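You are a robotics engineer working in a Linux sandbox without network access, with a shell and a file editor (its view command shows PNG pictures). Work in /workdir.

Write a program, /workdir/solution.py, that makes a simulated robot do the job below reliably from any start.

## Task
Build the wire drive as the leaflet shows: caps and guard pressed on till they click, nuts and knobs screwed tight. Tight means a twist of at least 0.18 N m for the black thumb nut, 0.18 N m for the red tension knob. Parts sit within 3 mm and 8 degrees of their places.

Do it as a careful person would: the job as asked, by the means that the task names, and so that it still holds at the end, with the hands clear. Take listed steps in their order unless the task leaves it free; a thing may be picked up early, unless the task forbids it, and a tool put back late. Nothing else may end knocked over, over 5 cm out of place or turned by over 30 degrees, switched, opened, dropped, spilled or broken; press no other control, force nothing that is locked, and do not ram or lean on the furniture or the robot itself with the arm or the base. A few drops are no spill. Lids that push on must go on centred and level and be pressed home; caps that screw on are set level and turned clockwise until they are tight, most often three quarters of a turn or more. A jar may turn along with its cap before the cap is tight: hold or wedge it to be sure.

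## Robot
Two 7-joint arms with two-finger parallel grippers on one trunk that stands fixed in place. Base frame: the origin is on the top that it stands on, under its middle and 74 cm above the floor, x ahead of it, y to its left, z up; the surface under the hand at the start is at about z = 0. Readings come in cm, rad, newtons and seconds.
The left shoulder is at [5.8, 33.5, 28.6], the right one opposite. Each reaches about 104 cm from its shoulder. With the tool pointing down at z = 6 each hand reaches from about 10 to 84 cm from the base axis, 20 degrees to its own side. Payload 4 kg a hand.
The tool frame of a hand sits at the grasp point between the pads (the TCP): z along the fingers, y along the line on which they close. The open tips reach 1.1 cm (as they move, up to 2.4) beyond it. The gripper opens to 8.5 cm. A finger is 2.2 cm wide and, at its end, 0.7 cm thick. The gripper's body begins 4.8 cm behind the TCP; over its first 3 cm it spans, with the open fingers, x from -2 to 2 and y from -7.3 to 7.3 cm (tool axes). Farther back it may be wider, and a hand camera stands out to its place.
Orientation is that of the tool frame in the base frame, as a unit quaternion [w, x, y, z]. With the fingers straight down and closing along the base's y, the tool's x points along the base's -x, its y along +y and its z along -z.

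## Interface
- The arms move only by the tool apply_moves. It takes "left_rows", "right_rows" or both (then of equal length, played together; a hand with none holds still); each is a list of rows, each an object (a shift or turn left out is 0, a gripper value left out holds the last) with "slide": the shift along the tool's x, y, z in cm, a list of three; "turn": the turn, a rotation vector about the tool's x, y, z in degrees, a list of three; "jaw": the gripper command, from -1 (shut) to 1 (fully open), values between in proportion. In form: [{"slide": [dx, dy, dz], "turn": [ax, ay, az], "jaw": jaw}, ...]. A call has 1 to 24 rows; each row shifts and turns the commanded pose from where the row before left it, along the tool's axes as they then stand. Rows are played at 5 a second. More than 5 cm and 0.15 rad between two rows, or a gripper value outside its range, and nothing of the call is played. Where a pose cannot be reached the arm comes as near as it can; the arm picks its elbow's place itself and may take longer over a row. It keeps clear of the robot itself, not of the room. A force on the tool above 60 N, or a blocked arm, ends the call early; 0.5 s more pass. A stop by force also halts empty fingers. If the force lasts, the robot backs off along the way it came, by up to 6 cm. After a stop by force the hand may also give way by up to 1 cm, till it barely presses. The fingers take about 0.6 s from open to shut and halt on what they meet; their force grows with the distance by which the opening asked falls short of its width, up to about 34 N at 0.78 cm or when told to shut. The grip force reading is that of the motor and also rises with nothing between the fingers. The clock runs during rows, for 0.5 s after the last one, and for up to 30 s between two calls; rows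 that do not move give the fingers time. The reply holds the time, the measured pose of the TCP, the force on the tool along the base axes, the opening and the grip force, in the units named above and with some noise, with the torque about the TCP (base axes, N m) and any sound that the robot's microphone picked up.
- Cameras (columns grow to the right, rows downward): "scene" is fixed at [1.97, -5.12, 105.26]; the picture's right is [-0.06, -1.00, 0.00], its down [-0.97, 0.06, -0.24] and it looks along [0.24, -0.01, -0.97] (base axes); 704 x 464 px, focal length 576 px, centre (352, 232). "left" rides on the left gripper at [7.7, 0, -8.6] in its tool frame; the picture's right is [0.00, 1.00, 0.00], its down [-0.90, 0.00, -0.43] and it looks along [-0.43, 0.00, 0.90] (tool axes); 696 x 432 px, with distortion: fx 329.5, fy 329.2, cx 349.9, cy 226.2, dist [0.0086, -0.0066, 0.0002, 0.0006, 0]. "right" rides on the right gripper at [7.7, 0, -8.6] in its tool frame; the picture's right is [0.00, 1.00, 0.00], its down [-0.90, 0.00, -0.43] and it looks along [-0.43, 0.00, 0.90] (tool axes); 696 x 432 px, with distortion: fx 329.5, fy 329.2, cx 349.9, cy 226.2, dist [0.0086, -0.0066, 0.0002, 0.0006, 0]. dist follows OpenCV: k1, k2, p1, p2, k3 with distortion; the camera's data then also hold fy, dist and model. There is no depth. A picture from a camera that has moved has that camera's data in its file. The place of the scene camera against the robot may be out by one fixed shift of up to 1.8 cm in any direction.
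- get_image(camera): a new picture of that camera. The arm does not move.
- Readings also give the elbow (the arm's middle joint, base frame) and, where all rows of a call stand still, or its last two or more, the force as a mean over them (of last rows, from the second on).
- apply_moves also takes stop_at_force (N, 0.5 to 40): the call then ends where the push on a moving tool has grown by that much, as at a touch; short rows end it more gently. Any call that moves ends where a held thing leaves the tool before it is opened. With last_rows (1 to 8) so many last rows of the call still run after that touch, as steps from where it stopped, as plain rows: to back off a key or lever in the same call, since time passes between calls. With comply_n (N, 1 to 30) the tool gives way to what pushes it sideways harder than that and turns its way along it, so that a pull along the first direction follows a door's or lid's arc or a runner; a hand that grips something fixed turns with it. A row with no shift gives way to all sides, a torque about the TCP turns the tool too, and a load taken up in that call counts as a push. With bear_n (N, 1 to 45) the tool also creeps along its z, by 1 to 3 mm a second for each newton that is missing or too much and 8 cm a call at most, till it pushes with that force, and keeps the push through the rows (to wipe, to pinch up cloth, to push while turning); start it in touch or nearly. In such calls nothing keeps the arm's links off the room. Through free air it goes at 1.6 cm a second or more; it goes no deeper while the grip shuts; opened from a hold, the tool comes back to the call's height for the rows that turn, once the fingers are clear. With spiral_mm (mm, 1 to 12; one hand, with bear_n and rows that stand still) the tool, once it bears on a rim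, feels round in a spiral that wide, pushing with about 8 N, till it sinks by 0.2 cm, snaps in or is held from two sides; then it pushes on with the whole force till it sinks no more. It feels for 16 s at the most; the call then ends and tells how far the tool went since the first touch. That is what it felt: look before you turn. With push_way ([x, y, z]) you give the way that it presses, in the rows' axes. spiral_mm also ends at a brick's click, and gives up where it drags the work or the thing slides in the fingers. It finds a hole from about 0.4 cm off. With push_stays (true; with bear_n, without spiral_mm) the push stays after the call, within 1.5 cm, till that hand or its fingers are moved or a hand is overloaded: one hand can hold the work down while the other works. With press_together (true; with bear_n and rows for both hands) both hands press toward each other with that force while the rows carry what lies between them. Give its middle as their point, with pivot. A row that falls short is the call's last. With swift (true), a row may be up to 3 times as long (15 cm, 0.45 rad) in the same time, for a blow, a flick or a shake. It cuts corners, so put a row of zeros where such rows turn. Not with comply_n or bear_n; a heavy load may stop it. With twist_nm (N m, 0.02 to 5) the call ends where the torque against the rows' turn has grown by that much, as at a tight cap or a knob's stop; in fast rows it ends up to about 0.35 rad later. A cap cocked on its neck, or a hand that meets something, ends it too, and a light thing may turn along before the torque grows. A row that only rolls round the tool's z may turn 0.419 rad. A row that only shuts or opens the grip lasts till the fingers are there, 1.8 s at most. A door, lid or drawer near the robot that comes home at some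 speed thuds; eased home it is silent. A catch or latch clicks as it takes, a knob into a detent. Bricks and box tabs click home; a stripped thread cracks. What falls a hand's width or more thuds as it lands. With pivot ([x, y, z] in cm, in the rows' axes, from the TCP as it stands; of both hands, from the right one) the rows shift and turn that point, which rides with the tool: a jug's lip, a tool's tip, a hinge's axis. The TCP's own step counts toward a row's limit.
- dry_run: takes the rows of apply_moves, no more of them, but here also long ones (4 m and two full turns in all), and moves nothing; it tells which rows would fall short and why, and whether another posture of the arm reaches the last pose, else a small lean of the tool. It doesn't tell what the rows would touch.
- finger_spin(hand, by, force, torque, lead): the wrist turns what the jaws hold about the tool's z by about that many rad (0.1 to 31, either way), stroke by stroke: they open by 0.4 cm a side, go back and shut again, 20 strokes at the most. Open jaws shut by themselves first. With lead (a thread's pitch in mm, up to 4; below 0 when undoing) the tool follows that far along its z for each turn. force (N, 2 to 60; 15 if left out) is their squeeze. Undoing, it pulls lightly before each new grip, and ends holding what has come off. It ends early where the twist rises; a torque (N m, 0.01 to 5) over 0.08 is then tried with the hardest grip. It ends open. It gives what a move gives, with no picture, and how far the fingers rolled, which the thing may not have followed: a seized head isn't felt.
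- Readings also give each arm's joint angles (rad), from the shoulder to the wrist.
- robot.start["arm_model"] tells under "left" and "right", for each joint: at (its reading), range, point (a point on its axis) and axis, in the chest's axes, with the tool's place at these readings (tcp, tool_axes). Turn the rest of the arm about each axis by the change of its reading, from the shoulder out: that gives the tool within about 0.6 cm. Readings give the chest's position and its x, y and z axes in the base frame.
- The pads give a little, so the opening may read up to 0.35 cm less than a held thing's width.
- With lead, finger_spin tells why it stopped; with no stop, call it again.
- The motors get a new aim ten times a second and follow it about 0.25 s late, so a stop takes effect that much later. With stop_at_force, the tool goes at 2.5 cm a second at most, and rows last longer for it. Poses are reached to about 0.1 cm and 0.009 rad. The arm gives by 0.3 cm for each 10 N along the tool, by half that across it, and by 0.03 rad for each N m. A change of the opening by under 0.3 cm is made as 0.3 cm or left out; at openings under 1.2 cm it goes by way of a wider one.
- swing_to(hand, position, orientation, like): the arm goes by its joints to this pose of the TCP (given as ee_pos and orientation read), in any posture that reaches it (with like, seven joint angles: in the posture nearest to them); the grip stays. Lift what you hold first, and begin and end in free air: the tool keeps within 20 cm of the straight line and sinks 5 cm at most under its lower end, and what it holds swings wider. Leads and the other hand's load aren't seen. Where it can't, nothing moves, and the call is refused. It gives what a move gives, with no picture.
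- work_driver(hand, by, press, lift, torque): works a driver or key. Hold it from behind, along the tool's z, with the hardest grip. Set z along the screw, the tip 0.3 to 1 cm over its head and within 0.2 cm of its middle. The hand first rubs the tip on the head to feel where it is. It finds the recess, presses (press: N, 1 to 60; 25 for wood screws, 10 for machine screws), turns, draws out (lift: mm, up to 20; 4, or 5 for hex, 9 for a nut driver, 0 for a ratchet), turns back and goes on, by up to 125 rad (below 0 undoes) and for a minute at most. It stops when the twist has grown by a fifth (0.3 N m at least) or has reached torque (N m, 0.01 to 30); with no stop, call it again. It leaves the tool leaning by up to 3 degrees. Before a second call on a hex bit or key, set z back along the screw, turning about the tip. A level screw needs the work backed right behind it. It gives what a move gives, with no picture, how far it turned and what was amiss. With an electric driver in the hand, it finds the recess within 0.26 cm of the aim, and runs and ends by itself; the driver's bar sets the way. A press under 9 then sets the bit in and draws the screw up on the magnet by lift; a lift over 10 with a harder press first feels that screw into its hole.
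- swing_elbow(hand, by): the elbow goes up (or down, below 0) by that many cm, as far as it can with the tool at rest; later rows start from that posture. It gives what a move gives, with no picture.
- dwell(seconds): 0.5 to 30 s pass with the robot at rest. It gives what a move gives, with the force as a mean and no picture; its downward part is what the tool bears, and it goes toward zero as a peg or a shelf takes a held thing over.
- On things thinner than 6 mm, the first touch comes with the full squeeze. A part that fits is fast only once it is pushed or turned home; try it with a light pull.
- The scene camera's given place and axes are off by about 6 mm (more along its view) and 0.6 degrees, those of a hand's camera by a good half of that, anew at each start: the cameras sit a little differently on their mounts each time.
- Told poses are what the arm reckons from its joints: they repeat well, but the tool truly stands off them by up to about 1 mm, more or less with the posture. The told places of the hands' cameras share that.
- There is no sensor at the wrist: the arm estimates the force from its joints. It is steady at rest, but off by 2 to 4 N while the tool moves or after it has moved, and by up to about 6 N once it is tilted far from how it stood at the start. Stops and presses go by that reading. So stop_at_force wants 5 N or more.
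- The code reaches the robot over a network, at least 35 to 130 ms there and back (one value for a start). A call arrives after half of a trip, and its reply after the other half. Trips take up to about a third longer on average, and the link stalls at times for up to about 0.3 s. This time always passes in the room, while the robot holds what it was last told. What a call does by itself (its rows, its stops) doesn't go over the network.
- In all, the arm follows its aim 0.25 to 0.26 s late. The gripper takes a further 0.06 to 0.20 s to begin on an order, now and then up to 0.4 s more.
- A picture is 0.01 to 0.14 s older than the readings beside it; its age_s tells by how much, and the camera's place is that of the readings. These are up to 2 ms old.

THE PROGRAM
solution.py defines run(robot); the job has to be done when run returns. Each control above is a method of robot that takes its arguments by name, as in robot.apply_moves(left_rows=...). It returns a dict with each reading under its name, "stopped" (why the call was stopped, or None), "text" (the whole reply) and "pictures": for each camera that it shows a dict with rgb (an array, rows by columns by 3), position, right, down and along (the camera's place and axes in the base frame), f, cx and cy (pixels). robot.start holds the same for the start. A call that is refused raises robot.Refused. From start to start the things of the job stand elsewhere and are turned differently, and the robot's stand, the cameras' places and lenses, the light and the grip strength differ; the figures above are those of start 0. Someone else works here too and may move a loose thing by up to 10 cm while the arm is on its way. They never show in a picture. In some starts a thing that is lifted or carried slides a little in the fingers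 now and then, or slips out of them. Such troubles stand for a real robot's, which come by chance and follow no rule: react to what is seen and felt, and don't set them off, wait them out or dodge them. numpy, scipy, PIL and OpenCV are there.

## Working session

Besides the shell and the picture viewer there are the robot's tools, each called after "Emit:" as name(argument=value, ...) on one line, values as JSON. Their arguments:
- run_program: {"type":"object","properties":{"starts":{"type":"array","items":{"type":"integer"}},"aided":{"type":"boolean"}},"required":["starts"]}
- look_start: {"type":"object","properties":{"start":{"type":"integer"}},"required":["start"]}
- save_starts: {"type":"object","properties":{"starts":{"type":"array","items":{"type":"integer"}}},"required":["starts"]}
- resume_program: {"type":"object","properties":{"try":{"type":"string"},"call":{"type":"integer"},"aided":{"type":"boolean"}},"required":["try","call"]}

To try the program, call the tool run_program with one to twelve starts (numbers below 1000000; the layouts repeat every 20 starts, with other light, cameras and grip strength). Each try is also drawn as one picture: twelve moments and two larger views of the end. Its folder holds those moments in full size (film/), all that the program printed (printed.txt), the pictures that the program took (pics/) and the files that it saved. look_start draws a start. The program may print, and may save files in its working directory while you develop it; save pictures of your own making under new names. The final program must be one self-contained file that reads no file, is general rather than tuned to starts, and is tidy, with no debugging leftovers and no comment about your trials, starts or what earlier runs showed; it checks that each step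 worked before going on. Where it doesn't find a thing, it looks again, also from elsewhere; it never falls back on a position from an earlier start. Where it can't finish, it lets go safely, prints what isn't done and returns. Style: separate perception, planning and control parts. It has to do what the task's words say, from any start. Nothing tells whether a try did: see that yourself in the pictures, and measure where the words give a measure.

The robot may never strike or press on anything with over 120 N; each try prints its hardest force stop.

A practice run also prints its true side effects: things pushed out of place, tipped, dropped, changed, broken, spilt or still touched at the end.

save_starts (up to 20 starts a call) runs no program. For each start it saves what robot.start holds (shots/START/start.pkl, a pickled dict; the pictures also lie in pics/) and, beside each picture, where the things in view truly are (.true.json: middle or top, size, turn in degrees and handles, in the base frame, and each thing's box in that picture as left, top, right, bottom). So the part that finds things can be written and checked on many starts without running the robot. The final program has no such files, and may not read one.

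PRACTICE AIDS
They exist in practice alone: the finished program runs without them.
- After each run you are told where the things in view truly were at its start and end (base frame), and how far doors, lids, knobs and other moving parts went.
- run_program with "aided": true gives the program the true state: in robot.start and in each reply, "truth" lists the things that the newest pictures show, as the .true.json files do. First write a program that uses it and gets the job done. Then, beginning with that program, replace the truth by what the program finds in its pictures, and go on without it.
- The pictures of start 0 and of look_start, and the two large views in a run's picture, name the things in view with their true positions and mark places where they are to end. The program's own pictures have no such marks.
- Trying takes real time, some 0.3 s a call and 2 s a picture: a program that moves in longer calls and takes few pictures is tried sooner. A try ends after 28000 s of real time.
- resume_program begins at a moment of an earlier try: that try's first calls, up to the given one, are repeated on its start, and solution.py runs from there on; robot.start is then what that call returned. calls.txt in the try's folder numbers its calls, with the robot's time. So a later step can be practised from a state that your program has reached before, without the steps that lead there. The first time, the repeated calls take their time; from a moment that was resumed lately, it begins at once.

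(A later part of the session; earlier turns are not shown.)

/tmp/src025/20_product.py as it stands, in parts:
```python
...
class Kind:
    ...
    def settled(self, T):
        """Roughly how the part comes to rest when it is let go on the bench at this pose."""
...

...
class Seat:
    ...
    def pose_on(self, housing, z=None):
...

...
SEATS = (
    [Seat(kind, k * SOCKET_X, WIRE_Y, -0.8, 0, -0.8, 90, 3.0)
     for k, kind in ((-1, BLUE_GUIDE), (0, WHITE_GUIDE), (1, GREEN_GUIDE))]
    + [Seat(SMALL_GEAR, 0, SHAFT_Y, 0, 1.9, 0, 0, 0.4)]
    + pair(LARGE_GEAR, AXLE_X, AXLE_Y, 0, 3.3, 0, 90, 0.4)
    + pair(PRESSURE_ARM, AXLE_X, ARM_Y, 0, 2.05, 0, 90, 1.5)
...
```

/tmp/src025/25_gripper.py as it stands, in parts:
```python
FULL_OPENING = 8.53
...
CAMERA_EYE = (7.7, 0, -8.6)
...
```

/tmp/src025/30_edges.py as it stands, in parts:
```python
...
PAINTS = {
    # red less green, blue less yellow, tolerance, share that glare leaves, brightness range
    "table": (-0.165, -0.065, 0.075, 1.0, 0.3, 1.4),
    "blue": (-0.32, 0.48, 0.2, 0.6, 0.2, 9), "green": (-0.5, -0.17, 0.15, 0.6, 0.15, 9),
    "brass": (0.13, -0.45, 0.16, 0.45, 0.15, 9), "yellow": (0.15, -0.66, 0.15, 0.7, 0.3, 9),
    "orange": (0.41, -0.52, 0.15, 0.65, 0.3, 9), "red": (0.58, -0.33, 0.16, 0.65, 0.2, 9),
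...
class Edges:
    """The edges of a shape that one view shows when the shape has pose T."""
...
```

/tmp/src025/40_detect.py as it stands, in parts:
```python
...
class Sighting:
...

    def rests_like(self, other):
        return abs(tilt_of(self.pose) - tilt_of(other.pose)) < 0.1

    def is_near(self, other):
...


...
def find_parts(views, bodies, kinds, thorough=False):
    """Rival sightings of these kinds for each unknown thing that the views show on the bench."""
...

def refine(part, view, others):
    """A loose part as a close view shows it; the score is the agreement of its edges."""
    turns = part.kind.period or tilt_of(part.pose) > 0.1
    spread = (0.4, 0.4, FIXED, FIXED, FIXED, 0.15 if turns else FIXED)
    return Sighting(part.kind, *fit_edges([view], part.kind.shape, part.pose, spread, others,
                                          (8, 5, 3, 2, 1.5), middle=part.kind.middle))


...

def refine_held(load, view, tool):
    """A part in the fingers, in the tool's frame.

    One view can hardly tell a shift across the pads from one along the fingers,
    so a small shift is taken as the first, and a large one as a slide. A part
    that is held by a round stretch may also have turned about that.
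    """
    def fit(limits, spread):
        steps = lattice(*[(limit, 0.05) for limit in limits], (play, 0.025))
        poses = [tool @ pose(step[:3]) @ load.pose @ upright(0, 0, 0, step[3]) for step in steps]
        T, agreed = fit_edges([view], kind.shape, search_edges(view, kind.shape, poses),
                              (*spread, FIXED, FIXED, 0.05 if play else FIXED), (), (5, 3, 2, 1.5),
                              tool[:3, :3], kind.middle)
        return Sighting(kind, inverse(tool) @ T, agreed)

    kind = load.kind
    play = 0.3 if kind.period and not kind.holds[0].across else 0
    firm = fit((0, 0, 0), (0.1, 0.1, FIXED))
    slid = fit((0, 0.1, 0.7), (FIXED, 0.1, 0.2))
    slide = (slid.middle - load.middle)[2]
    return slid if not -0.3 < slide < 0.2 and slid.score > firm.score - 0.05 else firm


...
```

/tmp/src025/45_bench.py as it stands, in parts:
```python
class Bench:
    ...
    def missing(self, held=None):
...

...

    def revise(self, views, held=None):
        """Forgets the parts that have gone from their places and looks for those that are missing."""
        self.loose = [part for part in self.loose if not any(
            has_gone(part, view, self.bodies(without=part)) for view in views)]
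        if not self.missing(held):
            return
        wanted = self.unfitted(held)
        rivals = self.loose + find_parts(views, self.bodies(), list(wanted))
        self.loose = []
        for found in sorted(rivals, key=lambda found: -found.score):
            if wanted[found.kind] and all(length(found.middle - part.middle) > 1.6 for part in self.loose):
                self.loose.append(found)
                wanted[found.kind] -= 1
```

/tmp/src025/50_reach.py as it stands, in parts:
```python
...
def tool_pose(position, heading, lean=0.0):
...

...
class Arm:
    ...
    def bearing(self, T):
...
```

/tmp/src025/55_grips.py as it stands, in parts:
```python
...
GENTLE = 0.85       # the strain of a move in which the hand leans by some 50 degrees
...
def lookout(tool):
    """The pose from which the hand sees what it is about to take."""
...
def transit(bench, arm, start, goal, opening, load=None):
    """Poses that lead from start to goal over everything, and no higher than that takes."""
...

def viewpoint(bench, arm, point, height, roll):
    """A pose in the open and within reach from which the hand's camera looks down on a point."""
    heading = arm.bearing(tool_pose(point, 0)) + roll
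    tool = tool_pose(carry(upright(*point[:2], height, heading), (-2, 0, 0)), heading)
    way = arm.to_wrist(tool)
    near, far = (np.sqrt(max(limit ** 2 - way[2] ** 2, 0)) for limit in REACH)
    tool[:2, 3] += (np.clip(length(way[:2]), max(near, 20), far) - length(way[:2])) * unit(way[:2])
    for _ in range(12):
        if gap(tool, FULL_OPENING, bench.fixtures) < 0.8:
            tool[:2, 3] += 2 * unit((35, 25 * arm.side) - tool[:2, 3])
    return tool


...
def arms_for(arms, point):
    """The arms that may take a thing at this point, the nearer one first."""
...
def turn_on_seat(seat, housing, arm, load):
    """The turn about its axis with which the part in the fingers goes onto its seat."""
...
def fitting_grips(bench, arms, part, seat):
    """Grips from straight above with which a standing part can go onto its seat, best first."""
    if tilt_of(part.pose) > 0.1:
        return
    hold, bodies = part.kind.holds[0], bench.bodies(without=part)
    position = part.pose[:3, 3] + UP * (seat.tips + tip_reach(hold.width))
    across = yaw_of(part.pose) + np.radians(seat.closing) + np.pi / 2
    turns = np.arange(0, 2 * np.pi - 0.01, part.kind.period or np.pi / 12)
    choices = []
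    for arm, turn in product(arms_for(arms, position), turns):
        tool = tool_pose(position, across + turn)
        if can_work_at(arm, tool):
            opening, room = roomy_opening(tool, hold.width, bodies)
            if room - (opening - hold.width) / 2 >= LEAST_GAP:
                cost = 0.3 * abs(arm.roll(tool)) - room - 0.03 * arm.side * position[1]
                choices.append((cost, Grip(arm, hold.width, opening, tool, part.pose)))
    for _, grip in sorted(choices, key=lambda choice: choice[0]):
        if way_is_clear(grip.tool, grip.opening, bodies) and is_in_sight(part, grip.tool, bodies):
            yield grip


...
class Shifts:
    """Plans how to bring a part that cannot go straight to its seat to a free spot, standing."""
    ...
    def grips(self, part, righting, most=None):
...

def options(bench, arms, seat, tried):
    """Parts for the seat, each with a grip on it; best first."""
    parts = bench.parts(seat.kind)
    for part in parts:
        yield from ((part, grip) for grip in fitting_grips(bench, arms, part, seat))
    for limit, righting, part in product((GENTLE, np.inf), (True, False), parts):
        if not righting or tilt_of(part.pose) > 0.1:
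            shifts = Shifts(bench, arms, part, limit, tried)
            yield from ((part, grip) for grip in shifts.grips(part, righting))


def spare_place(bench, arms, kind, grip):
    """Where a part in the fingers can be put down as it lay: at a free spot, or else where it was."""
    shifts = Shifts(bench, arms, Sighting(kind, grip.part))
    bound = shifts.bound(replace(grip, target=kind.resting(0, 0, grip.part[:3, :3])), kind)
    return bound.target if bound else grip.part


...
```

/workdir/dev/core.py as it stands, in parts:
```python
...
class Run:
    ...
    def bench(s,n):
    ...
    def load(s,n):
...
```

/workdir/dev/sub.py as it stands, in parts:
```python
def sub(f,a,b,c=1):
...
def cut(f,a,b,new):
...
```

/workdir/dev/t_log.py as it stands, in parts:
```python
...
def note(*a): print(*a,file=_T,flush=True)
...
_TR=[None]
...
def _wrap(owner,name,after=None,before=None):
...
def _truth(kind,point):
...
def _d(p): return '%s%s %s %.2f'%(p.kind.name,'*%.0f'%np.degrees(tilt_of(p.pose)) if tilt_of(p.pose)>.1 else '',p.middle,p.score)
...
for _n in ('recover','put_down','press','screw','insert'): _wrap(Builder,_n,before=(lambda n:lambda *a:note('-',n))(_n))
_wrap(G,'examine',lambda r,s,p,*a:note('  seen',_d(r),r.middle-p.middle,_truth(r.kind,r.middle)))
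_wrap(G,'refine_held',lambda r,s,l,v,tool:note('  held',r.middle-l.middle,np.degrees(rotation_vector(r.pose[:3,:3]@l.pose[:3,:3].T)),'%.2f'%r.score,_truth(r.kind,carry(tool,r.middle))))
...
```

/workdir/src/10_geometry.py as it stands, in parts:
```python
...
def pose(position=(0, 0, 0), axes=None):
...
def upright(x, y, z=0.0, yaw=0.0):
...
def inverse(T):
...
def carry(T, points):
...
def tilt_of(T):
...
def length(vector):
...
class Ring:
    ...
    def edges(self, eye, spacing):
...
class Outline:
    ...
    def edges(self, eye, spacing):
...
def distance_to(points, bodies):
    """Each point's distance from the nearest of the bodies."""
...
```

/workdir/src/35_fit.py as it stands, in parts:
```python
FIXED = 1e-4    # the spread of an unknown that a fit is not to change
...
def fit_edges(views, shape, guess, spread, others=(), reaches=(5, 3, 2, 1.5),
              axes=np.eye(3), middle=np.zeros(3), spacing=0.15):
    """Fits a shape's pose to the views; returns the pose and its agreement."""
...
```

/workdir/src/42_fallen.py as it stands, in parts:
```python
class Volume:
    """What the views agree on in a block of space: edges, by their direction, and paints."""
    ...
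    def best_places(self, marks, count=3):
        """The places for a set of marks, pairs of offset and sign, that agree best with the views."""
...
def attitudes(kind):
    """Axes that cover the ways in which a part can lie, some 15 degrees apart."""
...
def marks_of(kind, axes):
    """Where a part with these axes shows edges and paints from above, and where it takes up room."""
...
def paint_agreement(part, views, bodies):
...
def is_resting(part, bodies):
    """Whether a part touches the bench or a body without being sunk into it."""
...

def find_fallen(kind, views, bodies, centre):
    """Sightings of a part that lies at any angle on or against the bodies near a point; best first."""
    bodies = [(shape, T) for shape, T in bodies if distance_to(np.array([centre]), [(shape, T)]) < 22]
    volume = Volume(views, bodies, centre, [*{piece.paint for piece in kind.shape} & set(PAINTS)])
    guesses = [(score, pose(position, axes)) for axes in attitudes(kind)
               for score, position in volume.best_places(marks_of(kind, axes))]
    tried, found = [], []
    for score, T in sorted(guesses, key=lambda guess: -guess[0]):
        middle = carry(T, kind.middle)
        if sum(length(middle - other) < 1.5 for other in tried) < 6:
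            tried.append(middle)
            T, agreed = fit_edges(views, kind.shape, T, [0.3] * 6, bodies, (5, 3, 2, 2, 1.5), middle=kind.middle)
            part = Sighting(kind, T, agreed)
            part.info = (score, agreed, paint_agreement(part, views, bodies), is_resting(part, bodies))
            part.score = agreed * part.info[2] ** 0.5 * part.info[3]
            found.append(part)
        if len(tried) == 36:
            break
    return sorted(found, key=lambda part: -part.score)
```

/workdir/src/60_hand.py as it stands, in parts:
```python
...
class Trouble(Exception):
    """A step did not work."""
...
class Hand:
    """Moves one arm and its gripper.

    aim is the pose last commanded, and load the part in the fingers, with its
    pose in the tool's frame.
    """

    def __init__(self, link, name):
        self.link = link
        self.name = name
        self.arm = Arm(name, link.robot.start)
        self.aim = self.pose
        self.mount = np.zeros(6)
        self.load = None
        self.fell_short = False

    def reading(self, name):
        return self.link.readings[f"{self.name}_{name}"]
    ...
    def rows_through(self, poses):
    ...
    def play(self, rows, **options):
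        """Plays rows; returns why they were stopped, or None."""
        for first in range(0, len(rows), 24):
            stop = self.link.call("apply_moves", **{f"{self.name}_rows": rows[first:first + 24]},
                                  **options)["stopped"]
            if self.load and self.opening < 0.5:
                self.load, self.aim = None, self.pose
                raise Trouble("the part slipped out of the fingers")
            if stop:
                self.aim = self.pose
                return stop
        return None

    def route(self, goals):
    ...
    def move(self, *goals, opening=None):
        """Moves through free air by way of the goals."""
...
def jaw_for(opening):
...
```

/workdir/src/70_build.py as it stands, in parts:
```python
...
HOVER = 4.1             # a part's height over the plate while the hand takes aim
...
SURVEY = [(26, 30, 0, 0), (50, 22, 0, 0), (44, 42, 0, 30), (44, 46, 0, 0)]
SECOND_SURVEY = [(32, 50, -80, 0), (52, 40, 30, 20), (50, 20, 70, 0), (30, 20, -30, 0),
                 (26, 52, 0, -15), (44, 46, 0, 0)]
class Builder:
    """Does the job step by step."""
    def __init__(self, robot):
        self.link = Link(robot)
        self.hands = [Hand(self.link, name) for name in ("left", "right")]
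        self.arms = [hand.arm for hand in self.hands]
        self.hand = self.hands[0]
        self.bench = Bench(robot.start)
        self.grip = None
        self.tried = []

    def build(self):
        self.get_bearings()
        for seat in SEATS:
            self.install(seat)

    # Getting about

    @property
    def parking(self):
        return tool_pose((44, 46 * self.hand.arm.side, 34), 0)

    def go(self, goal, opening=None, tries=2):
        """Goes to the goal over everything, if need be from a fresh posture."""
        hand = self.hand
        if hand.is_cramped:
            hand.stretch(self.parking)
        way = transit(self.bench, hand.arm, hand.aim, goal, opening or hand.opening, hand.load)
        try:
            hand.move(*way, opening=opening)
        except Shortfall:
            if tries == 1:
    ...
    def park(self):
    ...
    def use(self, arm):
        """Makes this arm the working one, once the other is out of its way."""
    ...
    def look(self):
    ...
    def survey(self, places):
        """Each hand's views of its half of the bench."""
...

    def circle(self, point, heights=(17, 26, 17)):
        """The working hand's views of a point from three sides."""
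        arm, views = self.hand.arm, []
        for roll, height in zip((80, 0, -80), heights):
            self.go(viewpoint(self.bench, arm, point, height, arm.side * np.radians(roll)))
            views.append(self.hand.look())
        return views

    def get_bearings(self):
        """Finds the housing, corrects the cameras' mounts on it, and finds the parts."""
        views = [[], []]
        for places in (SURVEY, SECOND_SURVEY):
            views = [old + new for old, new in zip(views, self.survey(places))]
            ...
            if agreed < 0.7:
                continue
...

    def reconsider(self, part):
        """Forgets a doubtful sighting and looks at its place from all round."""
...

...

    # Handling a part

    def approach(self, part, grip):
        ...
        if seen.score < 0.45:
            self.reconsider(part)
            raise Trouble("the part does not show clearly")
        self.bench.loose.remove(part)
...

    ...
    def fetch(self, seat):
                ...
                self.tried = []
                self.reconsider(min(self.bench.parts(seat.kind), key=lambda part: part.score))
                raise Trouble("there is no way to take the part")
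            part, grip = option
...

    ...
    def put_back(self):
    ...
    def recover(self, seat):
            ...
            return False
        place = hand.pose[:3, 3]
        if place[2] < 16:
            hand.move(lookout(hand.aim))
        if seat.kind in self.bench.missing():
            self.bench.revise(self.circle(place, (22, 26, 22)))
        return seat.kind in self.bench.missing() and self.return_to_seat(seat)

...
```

```bash
cd /workdir; export OMP_NUM_THREADS=1 OPENBLAS_NUM_THREADS=1
python3 - <<'E'
exec(open('/workdir/dev/sub.py').read())
sub('src/40_detect.py','''    def rests_like(self, other):''','''    @property
    def is_askew(self):
        """Whether the part lies on or against something."""
        return not self.is_near(Sighting(self.kind, self.kind.settled(self.pose)))

    def rests_like(self, other):''')
cut('src/40_detect.py','def refine(part, view, others):','def refine_held','''def refine(part, view, others, reaches=(8, 5, 3, 2, 1.5)):
    """A loose part as a close view shows it; the score is the agreement of its edges."""
    turns = part.kind.period or tilt_of(part.pose) > 0.1
    spread = (0.4, 0.4, FIXED, FIXED, FIXED, 0.15 if turns else FIXED)
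    return Sighting(part.kind, *fit_edges([view], part.kind.shape, part.pose, spread, others,
                                          reaches, middle=part.kind.middle))


def examine(part, view, others):
    """As refine, but a part on the bench may turn out to rest in another way than was thought."""
    if part.is_askew:
        return refine(part, view, others, (3, 2, 1.5))
    seen = refine(part, view, others)
    rivals = [(found.score, refine(found, view, others))
              for found in find_parts([view], others, [part.kind], thorough=True)
              if length(found.middle - part.middle) < 2]
    _, best = max(rivals, key=lambda rival: rival[0] * rival[1].score, default=(0, seen))
    return best if best.score > seen.score + (0.1 if best.rests_like(part) else -0.25) else seen


''')
cut('src/42_fallen.py','def find_fallen',None,'''def rate_fallen(kind, guess, views, bodies):
    """The part as fitted to the views from a guess, scored by its edges and paints."""
    T, agreed = fit_edges(views, kind.shape, guess, [0.3] * 6, bodies, (5, 3, 2, 2, 1.5),
                          middle=kind.middle)
    part = Sighting(kind, T)
    shown, whole = (sum(len(Edges(view, kind.shape, T, others)) for view in views)
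                    for others in (bodies, []))
    agreed = 0.45 + (agreed - 0.45) * np.sqrt(shown / max(whole, 1))
    part.score = agreed * np.sqrt(paint_agreement(part, views, bodies)) * is_resting(part, bodies)
    return part if part.is_askew else replace(part, pose=kind.settled(T))


def find_fallen(kind, views, bodies, centre):
    """The likeliest sighting of a part that lies at any angle on or against the bodies near a point."""
    bodies = [body for body in bodies if distance_to(np.array([centre]), [body]) < 22]
    volume = Volume(views, bodies, centre, [*{piece.paint for piece in kind.shape} & set(PAINTS)])
    guesses = [(score, Sighting(kind, pose(position, axes))) for axes in attitudes(kind)
               for score, position in volume.best_places(marks_of(kind, axes))]
    chosen = []
    for _, guess in sorted(guesses, key=lambda guess: -guess[0]):
        if len(chosen) < 30 and sum(length(guess.middle - other.middle) < 1.5 for other in chosen) < 6:
            chosen.append(guess)
    return max((rate_fallen(kind, guess.pose, views, bodies) for guess in chosen),
               key=lambda part: part.score)
''')
sub('src/45_bench.py','''    def revise(self, views, held=None):''','''    def rummage(self, kind, views, point):
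        """Looks for a missing part that may lie at any angle near a point."""
        found = find_fallen(kind, views, self.bodies(), point)
        if found.score > 0.6:
            self.loose.append(found)

    def revise(self, views, held=None):''')
sub('src/55_grips.py','''    if tilt_of(part.pose) > 0.1:
        return
    hold, bodies''','''    if tilt_of(part.pose) > 0.1 or part.is_askew:
        return
    hold, bodies''')
cut('src/55_grips.py','def options(bench','def spare_place','''def options(bench, arms, seat, tried):
    """Parts for the seat, each with a grip on it; best first, but those that lie askew before all."""
    for askew in (True, False):
        parts = [part for part in bench.parts(seat.kind) if part.is_askew == askew]
        for part in parts:
            yield from ((part, grip) for grip in fitting_grips(bench, arms, part, seat))
        for limit, righting, part in product((GENTLE, np.inf), (True, False), parts):
            if not righting or tilt_of(part.pose) > 0.1:
                shifts = Shifts(bench, arms, part, limit, tried)
                yield from ((part, grip) for grip in shifts.grips(part, righting))


''')
sub('src/55_grips.py','''def viewpoint(bench, arm, point, height, roll):
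    """A pose in the open and within reach from which the hand's camera looks down on a point."""
    heading = arm.bearing(tool_pose(point, 0)) + roll
    tool = tool_pose(carry(upright(*point[:2], height, heading), (-2, 0, 0)), heading)''','''def viewpoint(bench, arm, point, height, aside, roll):
    """A pose in the open and within reach from which the hand's camera looks down on a point."""
    heading = arm.bearing(tool_pose(point, 0)) + roll
    place = carry(upright(*point[:2], height, heading), (aside - CAMERA_EYE[0], 0, 0))
    tool = tool_pose(place, heading)''')
cut('src/70_build.py','    def circle(self','    def get_bearings','''    def circle(self, point, heights=(17, 26, 17), aside=5.7):
        """The working hand's views of a point from several sides, with its camera this far aside."""
        arm, views = self.hand.arm, []
        for k, height in enumerate(heights):
            roll = arm.side * np.radians(40) * (len(heights) - 1 - 2 * k)
            self.go(viewpoint(self.bench, arm, point, height, aside, roll), FULL_OPENING)
            views.append(self.hand.look())
        return views

''')
cut('src/70_build.py','    def reconsider(self','    # Handling a part','''    def inspect(self, kind, point, doubtful=None):
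        """Looks at a place from all round for a part at any angle, forgetting a doubtful sighting."""
        self.use(arms_for(self.arms, point)[0])
        views = self.circle(point, [19] * 5, 9.5)
        self.bench.loose = [part for part in self.bench.loose if part is not doubtful]
        self.bench.rummage(kind, views, point)
        self.bench.revise(views)

    def rescan(self, places, afresh=False):
        self.park()
        if afresh:
            self.bench.loose = [part for part in self.bench.loose if part.is_askew]
        self.bench.revise(sum(self.survey(places), []))

    def search(self, kind):
        """Looks ever harder, on the bench and on the housing, until no part of a kind is missing."""
        place = self.last_place
        for step in (lambda: self.rescan(SURVEY),
                     lambda: self.inspect(kind, carry(self.bench.housing, (0, 2, 0))),
                     lambda: self.inspect(kind, place),
                     lambda: self.rescan(SECOND_SURVEY),
                     lambda: self.rescan(SURVEY, afresh=True)):
            if kind in self.bench.missing():
                step()
        if not self.bench.parts(kind):
            raise Trouble("the part was not found")

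''')
sub('src/70_build.py','''            self.reconsider(part)
''','''            self.inspect(part.kind, part.middle, part)
''')
sub('src/70_build.py','''                self.reconsider(min(self.bench.parts(seat.kind), key=lambda part: part.score))
''','''                part = min(self.bench.parts(seat.kind), key=lambda part: part.score)
                self.inspect(part.kind, part.middle, part)
''')
sub('src/70_build.py','''        self.tried = []

    def build''','''        self.tried = []
        self.last_place = np.array([30.0, 0, 0])

    def build''')
sub('src/70_build.py','''        place = hand.pose[:3, 3]
        if place[2] < 16:
            hand.move(lookout(hand.aim))
        if seat.kind in self.bench.missing():
            self.bench.revise(self.circle(place, (22, 26, 22)))''','''        if hand.pose[2, 3] < 16:
            hand.move(lookout(hand.aim))
        if seat.kind in self.bench.missing():
            self.bench.revise(self.circle(self.last_place, (22, 26, 22)))''')
sub('src/70_build.py','''        hand = self.hand
        if hand.load:
            self.put_back()
            return False
''','''        hand = self.hand
        if hand.load:
            self.put_back()
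            return False
        if hand.lost_at is not None:
            self.last_place, hand.lost_at = hand.lost_at, None
''')
E
sed -n '/def recover/,/def install/p' src/70_build.py
```

```text
    def recover(self, seat):
        """Empties the hand and finds out where the seat's part is; tells whether it is on its seat."""
        hand = self.hand
        if hand.load:
            self.put_back()
            return False
        if hand.lost_at is not None:
            self.last_place, hand.lost_at = hand.lost_at, None
        if hand.pose[2, 3] < 16:
            hand.move(lookout(hand.aim))
        if seat.kind in self.bench.missing():
            self.bench.revise(self.circle(self.last_place, (22, 26, 22)))
        return seat.kind in self.bench.missing() and self.return_to_seat(seat)

    def install(self, seat):
```

```bash
cd /workdir; export OMP_NUM_THREADS=1 OPENBLAS_NUM_THREADS=1
python3 - <<'E'
exec(open('/workdir/dev/sub.py').read())
sub('src/70_build.py','''        if hand.lost_at is not None:
            self.last_place, hand.lost_at = hand.lost_at, None
''','')
sub('src/70_build.py','self.circle(self.last_place, (22','self.circle(hand.last_place, (22')
sub('src/70_build.py','''        self.last_place = np.array([30.0, 0, 0])
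''','')
cut('src/70_build.py','        place = self.last_place','            if kind in self.bench.missing():','''        place = self.hand.last_place
        for step in (lambda: self.rescan(SURVEY),
                     lambda: self.rescan(SECOND_SURVEY),
                     lambda: self.inspect(kind, carry(self.bench.housing, (0, 2, 0))),
                     lambda: self.inspect(kind, place),
                     lambda: self.rescan(SURVEY, afresh=True)):
''')
sub('src/70_build.py','''        hand = self.hand
        self.bench.loose = [part for part in self.bench.loose if part.pose is not grip.part]
''','''        hand = self.hand
        hand.last_place = grip.part[:3, 3]
        self.bench.loose = [part for part in self.bench.loose if part.pose is not grip.part]
''')
sub('src/60_hand.py','''    aim is the pose last commanded, and load the part in the fingers, with its
    pose in the tool's frame.''','''    aim is the pose last commanded, load the part in the fingers, with its pose
    in the tool's frame, and last_place where the hand last had a part.''')
sub('src/60_hand.py','''        self.load = None
        self.fell_short = False
''','''        self.load = None
        self.last_place = self.aim[:3, 3]
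        self.fell_short = False
''')
sub('src/60_hand.py','''            if self.load and self.opening < 0.5:''','''            if self.load:
                self.last_place = self.pose[:3, 3]
            if self.load and self.opening < 0.5:''')
sub('dev/t_log.py',"_wrap(G,'examine'","""_wrap(G,'find_fallen',lambda r,s,*a:note('  fallen',_d(r),'askew' if r.is_askew else 'plain',carry(inverse(_B[0].bench.housing),r.middle),_truth(r.kind,r.middle)))
_wrap(G,'examine'""")
E
cat > dev/t_drop.py <<'E'

# ---- dev: practise the recovery by letting parts go over the housing
_rng=[None]; _done=set()
_ins=Builder.insert
def _dropping(self,seat):
    if _rng[0] is None:
        _rng[0]=np.random.default_rng(int(1e3*abs(self.link.robot.start['left_ee_pos'][0])+77)); _rng.append(_rng[0].integers(0,16)); note('drops from',_rng[1])
    rng=_rng[0]; k=SEATS.index(seat); hand=self.hand; B=self.bench
    if k<_rng[1] or k in _done: return _ins(self,seat)
    _done.add(k)
    goal=seat.pose_on(B.housing,HOVER)@turn_on_seat(seat,B.housing,hand.arm,hand.load)@inverse(hand.load.pose)
    way=transit(B,hand.arm,hand.aim,goal,hand.opening,hand.load)
    poses=hand.route(way); over=[i for i,T in enumerate(poses[:-1]) if (np.abs(carry(inverse(B.housing),T[:3,3])[:2])<(11,7)).all()]
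    i=rng.choice(over or [len(poses)-2]); w=hand.opening
    hand.play(hand.rows_through(poses[:max(i-3,1)]))
    a=hand.rows_through(poses[max(i-3,1):max(i-1,1)]); b=hand.rows_through(poses[max(i-1,1):i+1]) or [{}]; b[0]['jaw']=jaw_for(w+1.2)
    hand.load=None; hand.play(a+b); hand.last_place=hand.pose[:3,3]
    note('DROP',seat.kind.name,carry(inverse(B.housing),hand.pose[:3,3]))
    raise Trouble('let go for practice')
Builder.insert=_dropping
def _ri(r,s,B,*a):
    k=SEATS[len(B.fitted)].kind if len(B.fitted)<19 else None; tr=_TR[0] or []
    if k and B.housing is not None and k in B.missing(*a[1:]): note('  truth',[(carry(inverse(B.housing),t['centre']).round(1).tolist(),t.get('tilt')) for t in tr if t['name']==k.name and 'centre' in t])
_wrap(Bench,'revise',_ri)
E
cat dev/mk.sh; dev/mk.sh dev/t_log.py dev/t_drop.py; python3 dev/lint.py; cat dev/x15.py
```

```text
#!/bin/bash
# usage: mk.sh [extra dev files...]
cd /workdir; cat src/*.py "$@" > solution.py; python3 -c "import ast;ast.parse(open('solution.py').read())"
undefined set()
unused []
self attrs unknown set()
long lines 58
exec(open('/workdir/dev/core.py').read())
import re,collections
np.set_printoptions(precision=2,suppress=True)
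D=collections.defaultdict(list)
for r in sorted(glob.glob('runs/%s*'%sys.argv[1])):
    R=Run(r[5:]); L=open(r+'/trace.txt').read().split('\n')
    for i,l in enumerate(L):
        m=re.match(r'  seen ([a-z ]+?)(\*\d+)? \[(.*?)\] ([\d.]+)',l)
        if not m: continue
        kind=next(k for k in KINDS if k.name==m[1]); pt=np.array(m[3].split(),float)
        n=int(next(x for x in L[i::-1] if 'picture' in x).split()[0][1:]); v=R.view(n); B=R.bench(n)
        part=min(B.loose,key=lambda p:length(p.middle-pt)); s=examine(part,v,B.bodies(without=part))
        D[kind.name+(m[2] or '')].append(s.score)
        if not s.rests_like(part) or (part.kind is not KNOB and tilt_of(s.pose)>.1): print(r[9:],n,kind.name,np.degrees([tilt_of(part.pose),tilt_of(s.pose)]),m[4],round(s.score,2))
for k,v in D.items(): print(k,len(v),np.percentile(v,[0,10,50,100]))
```

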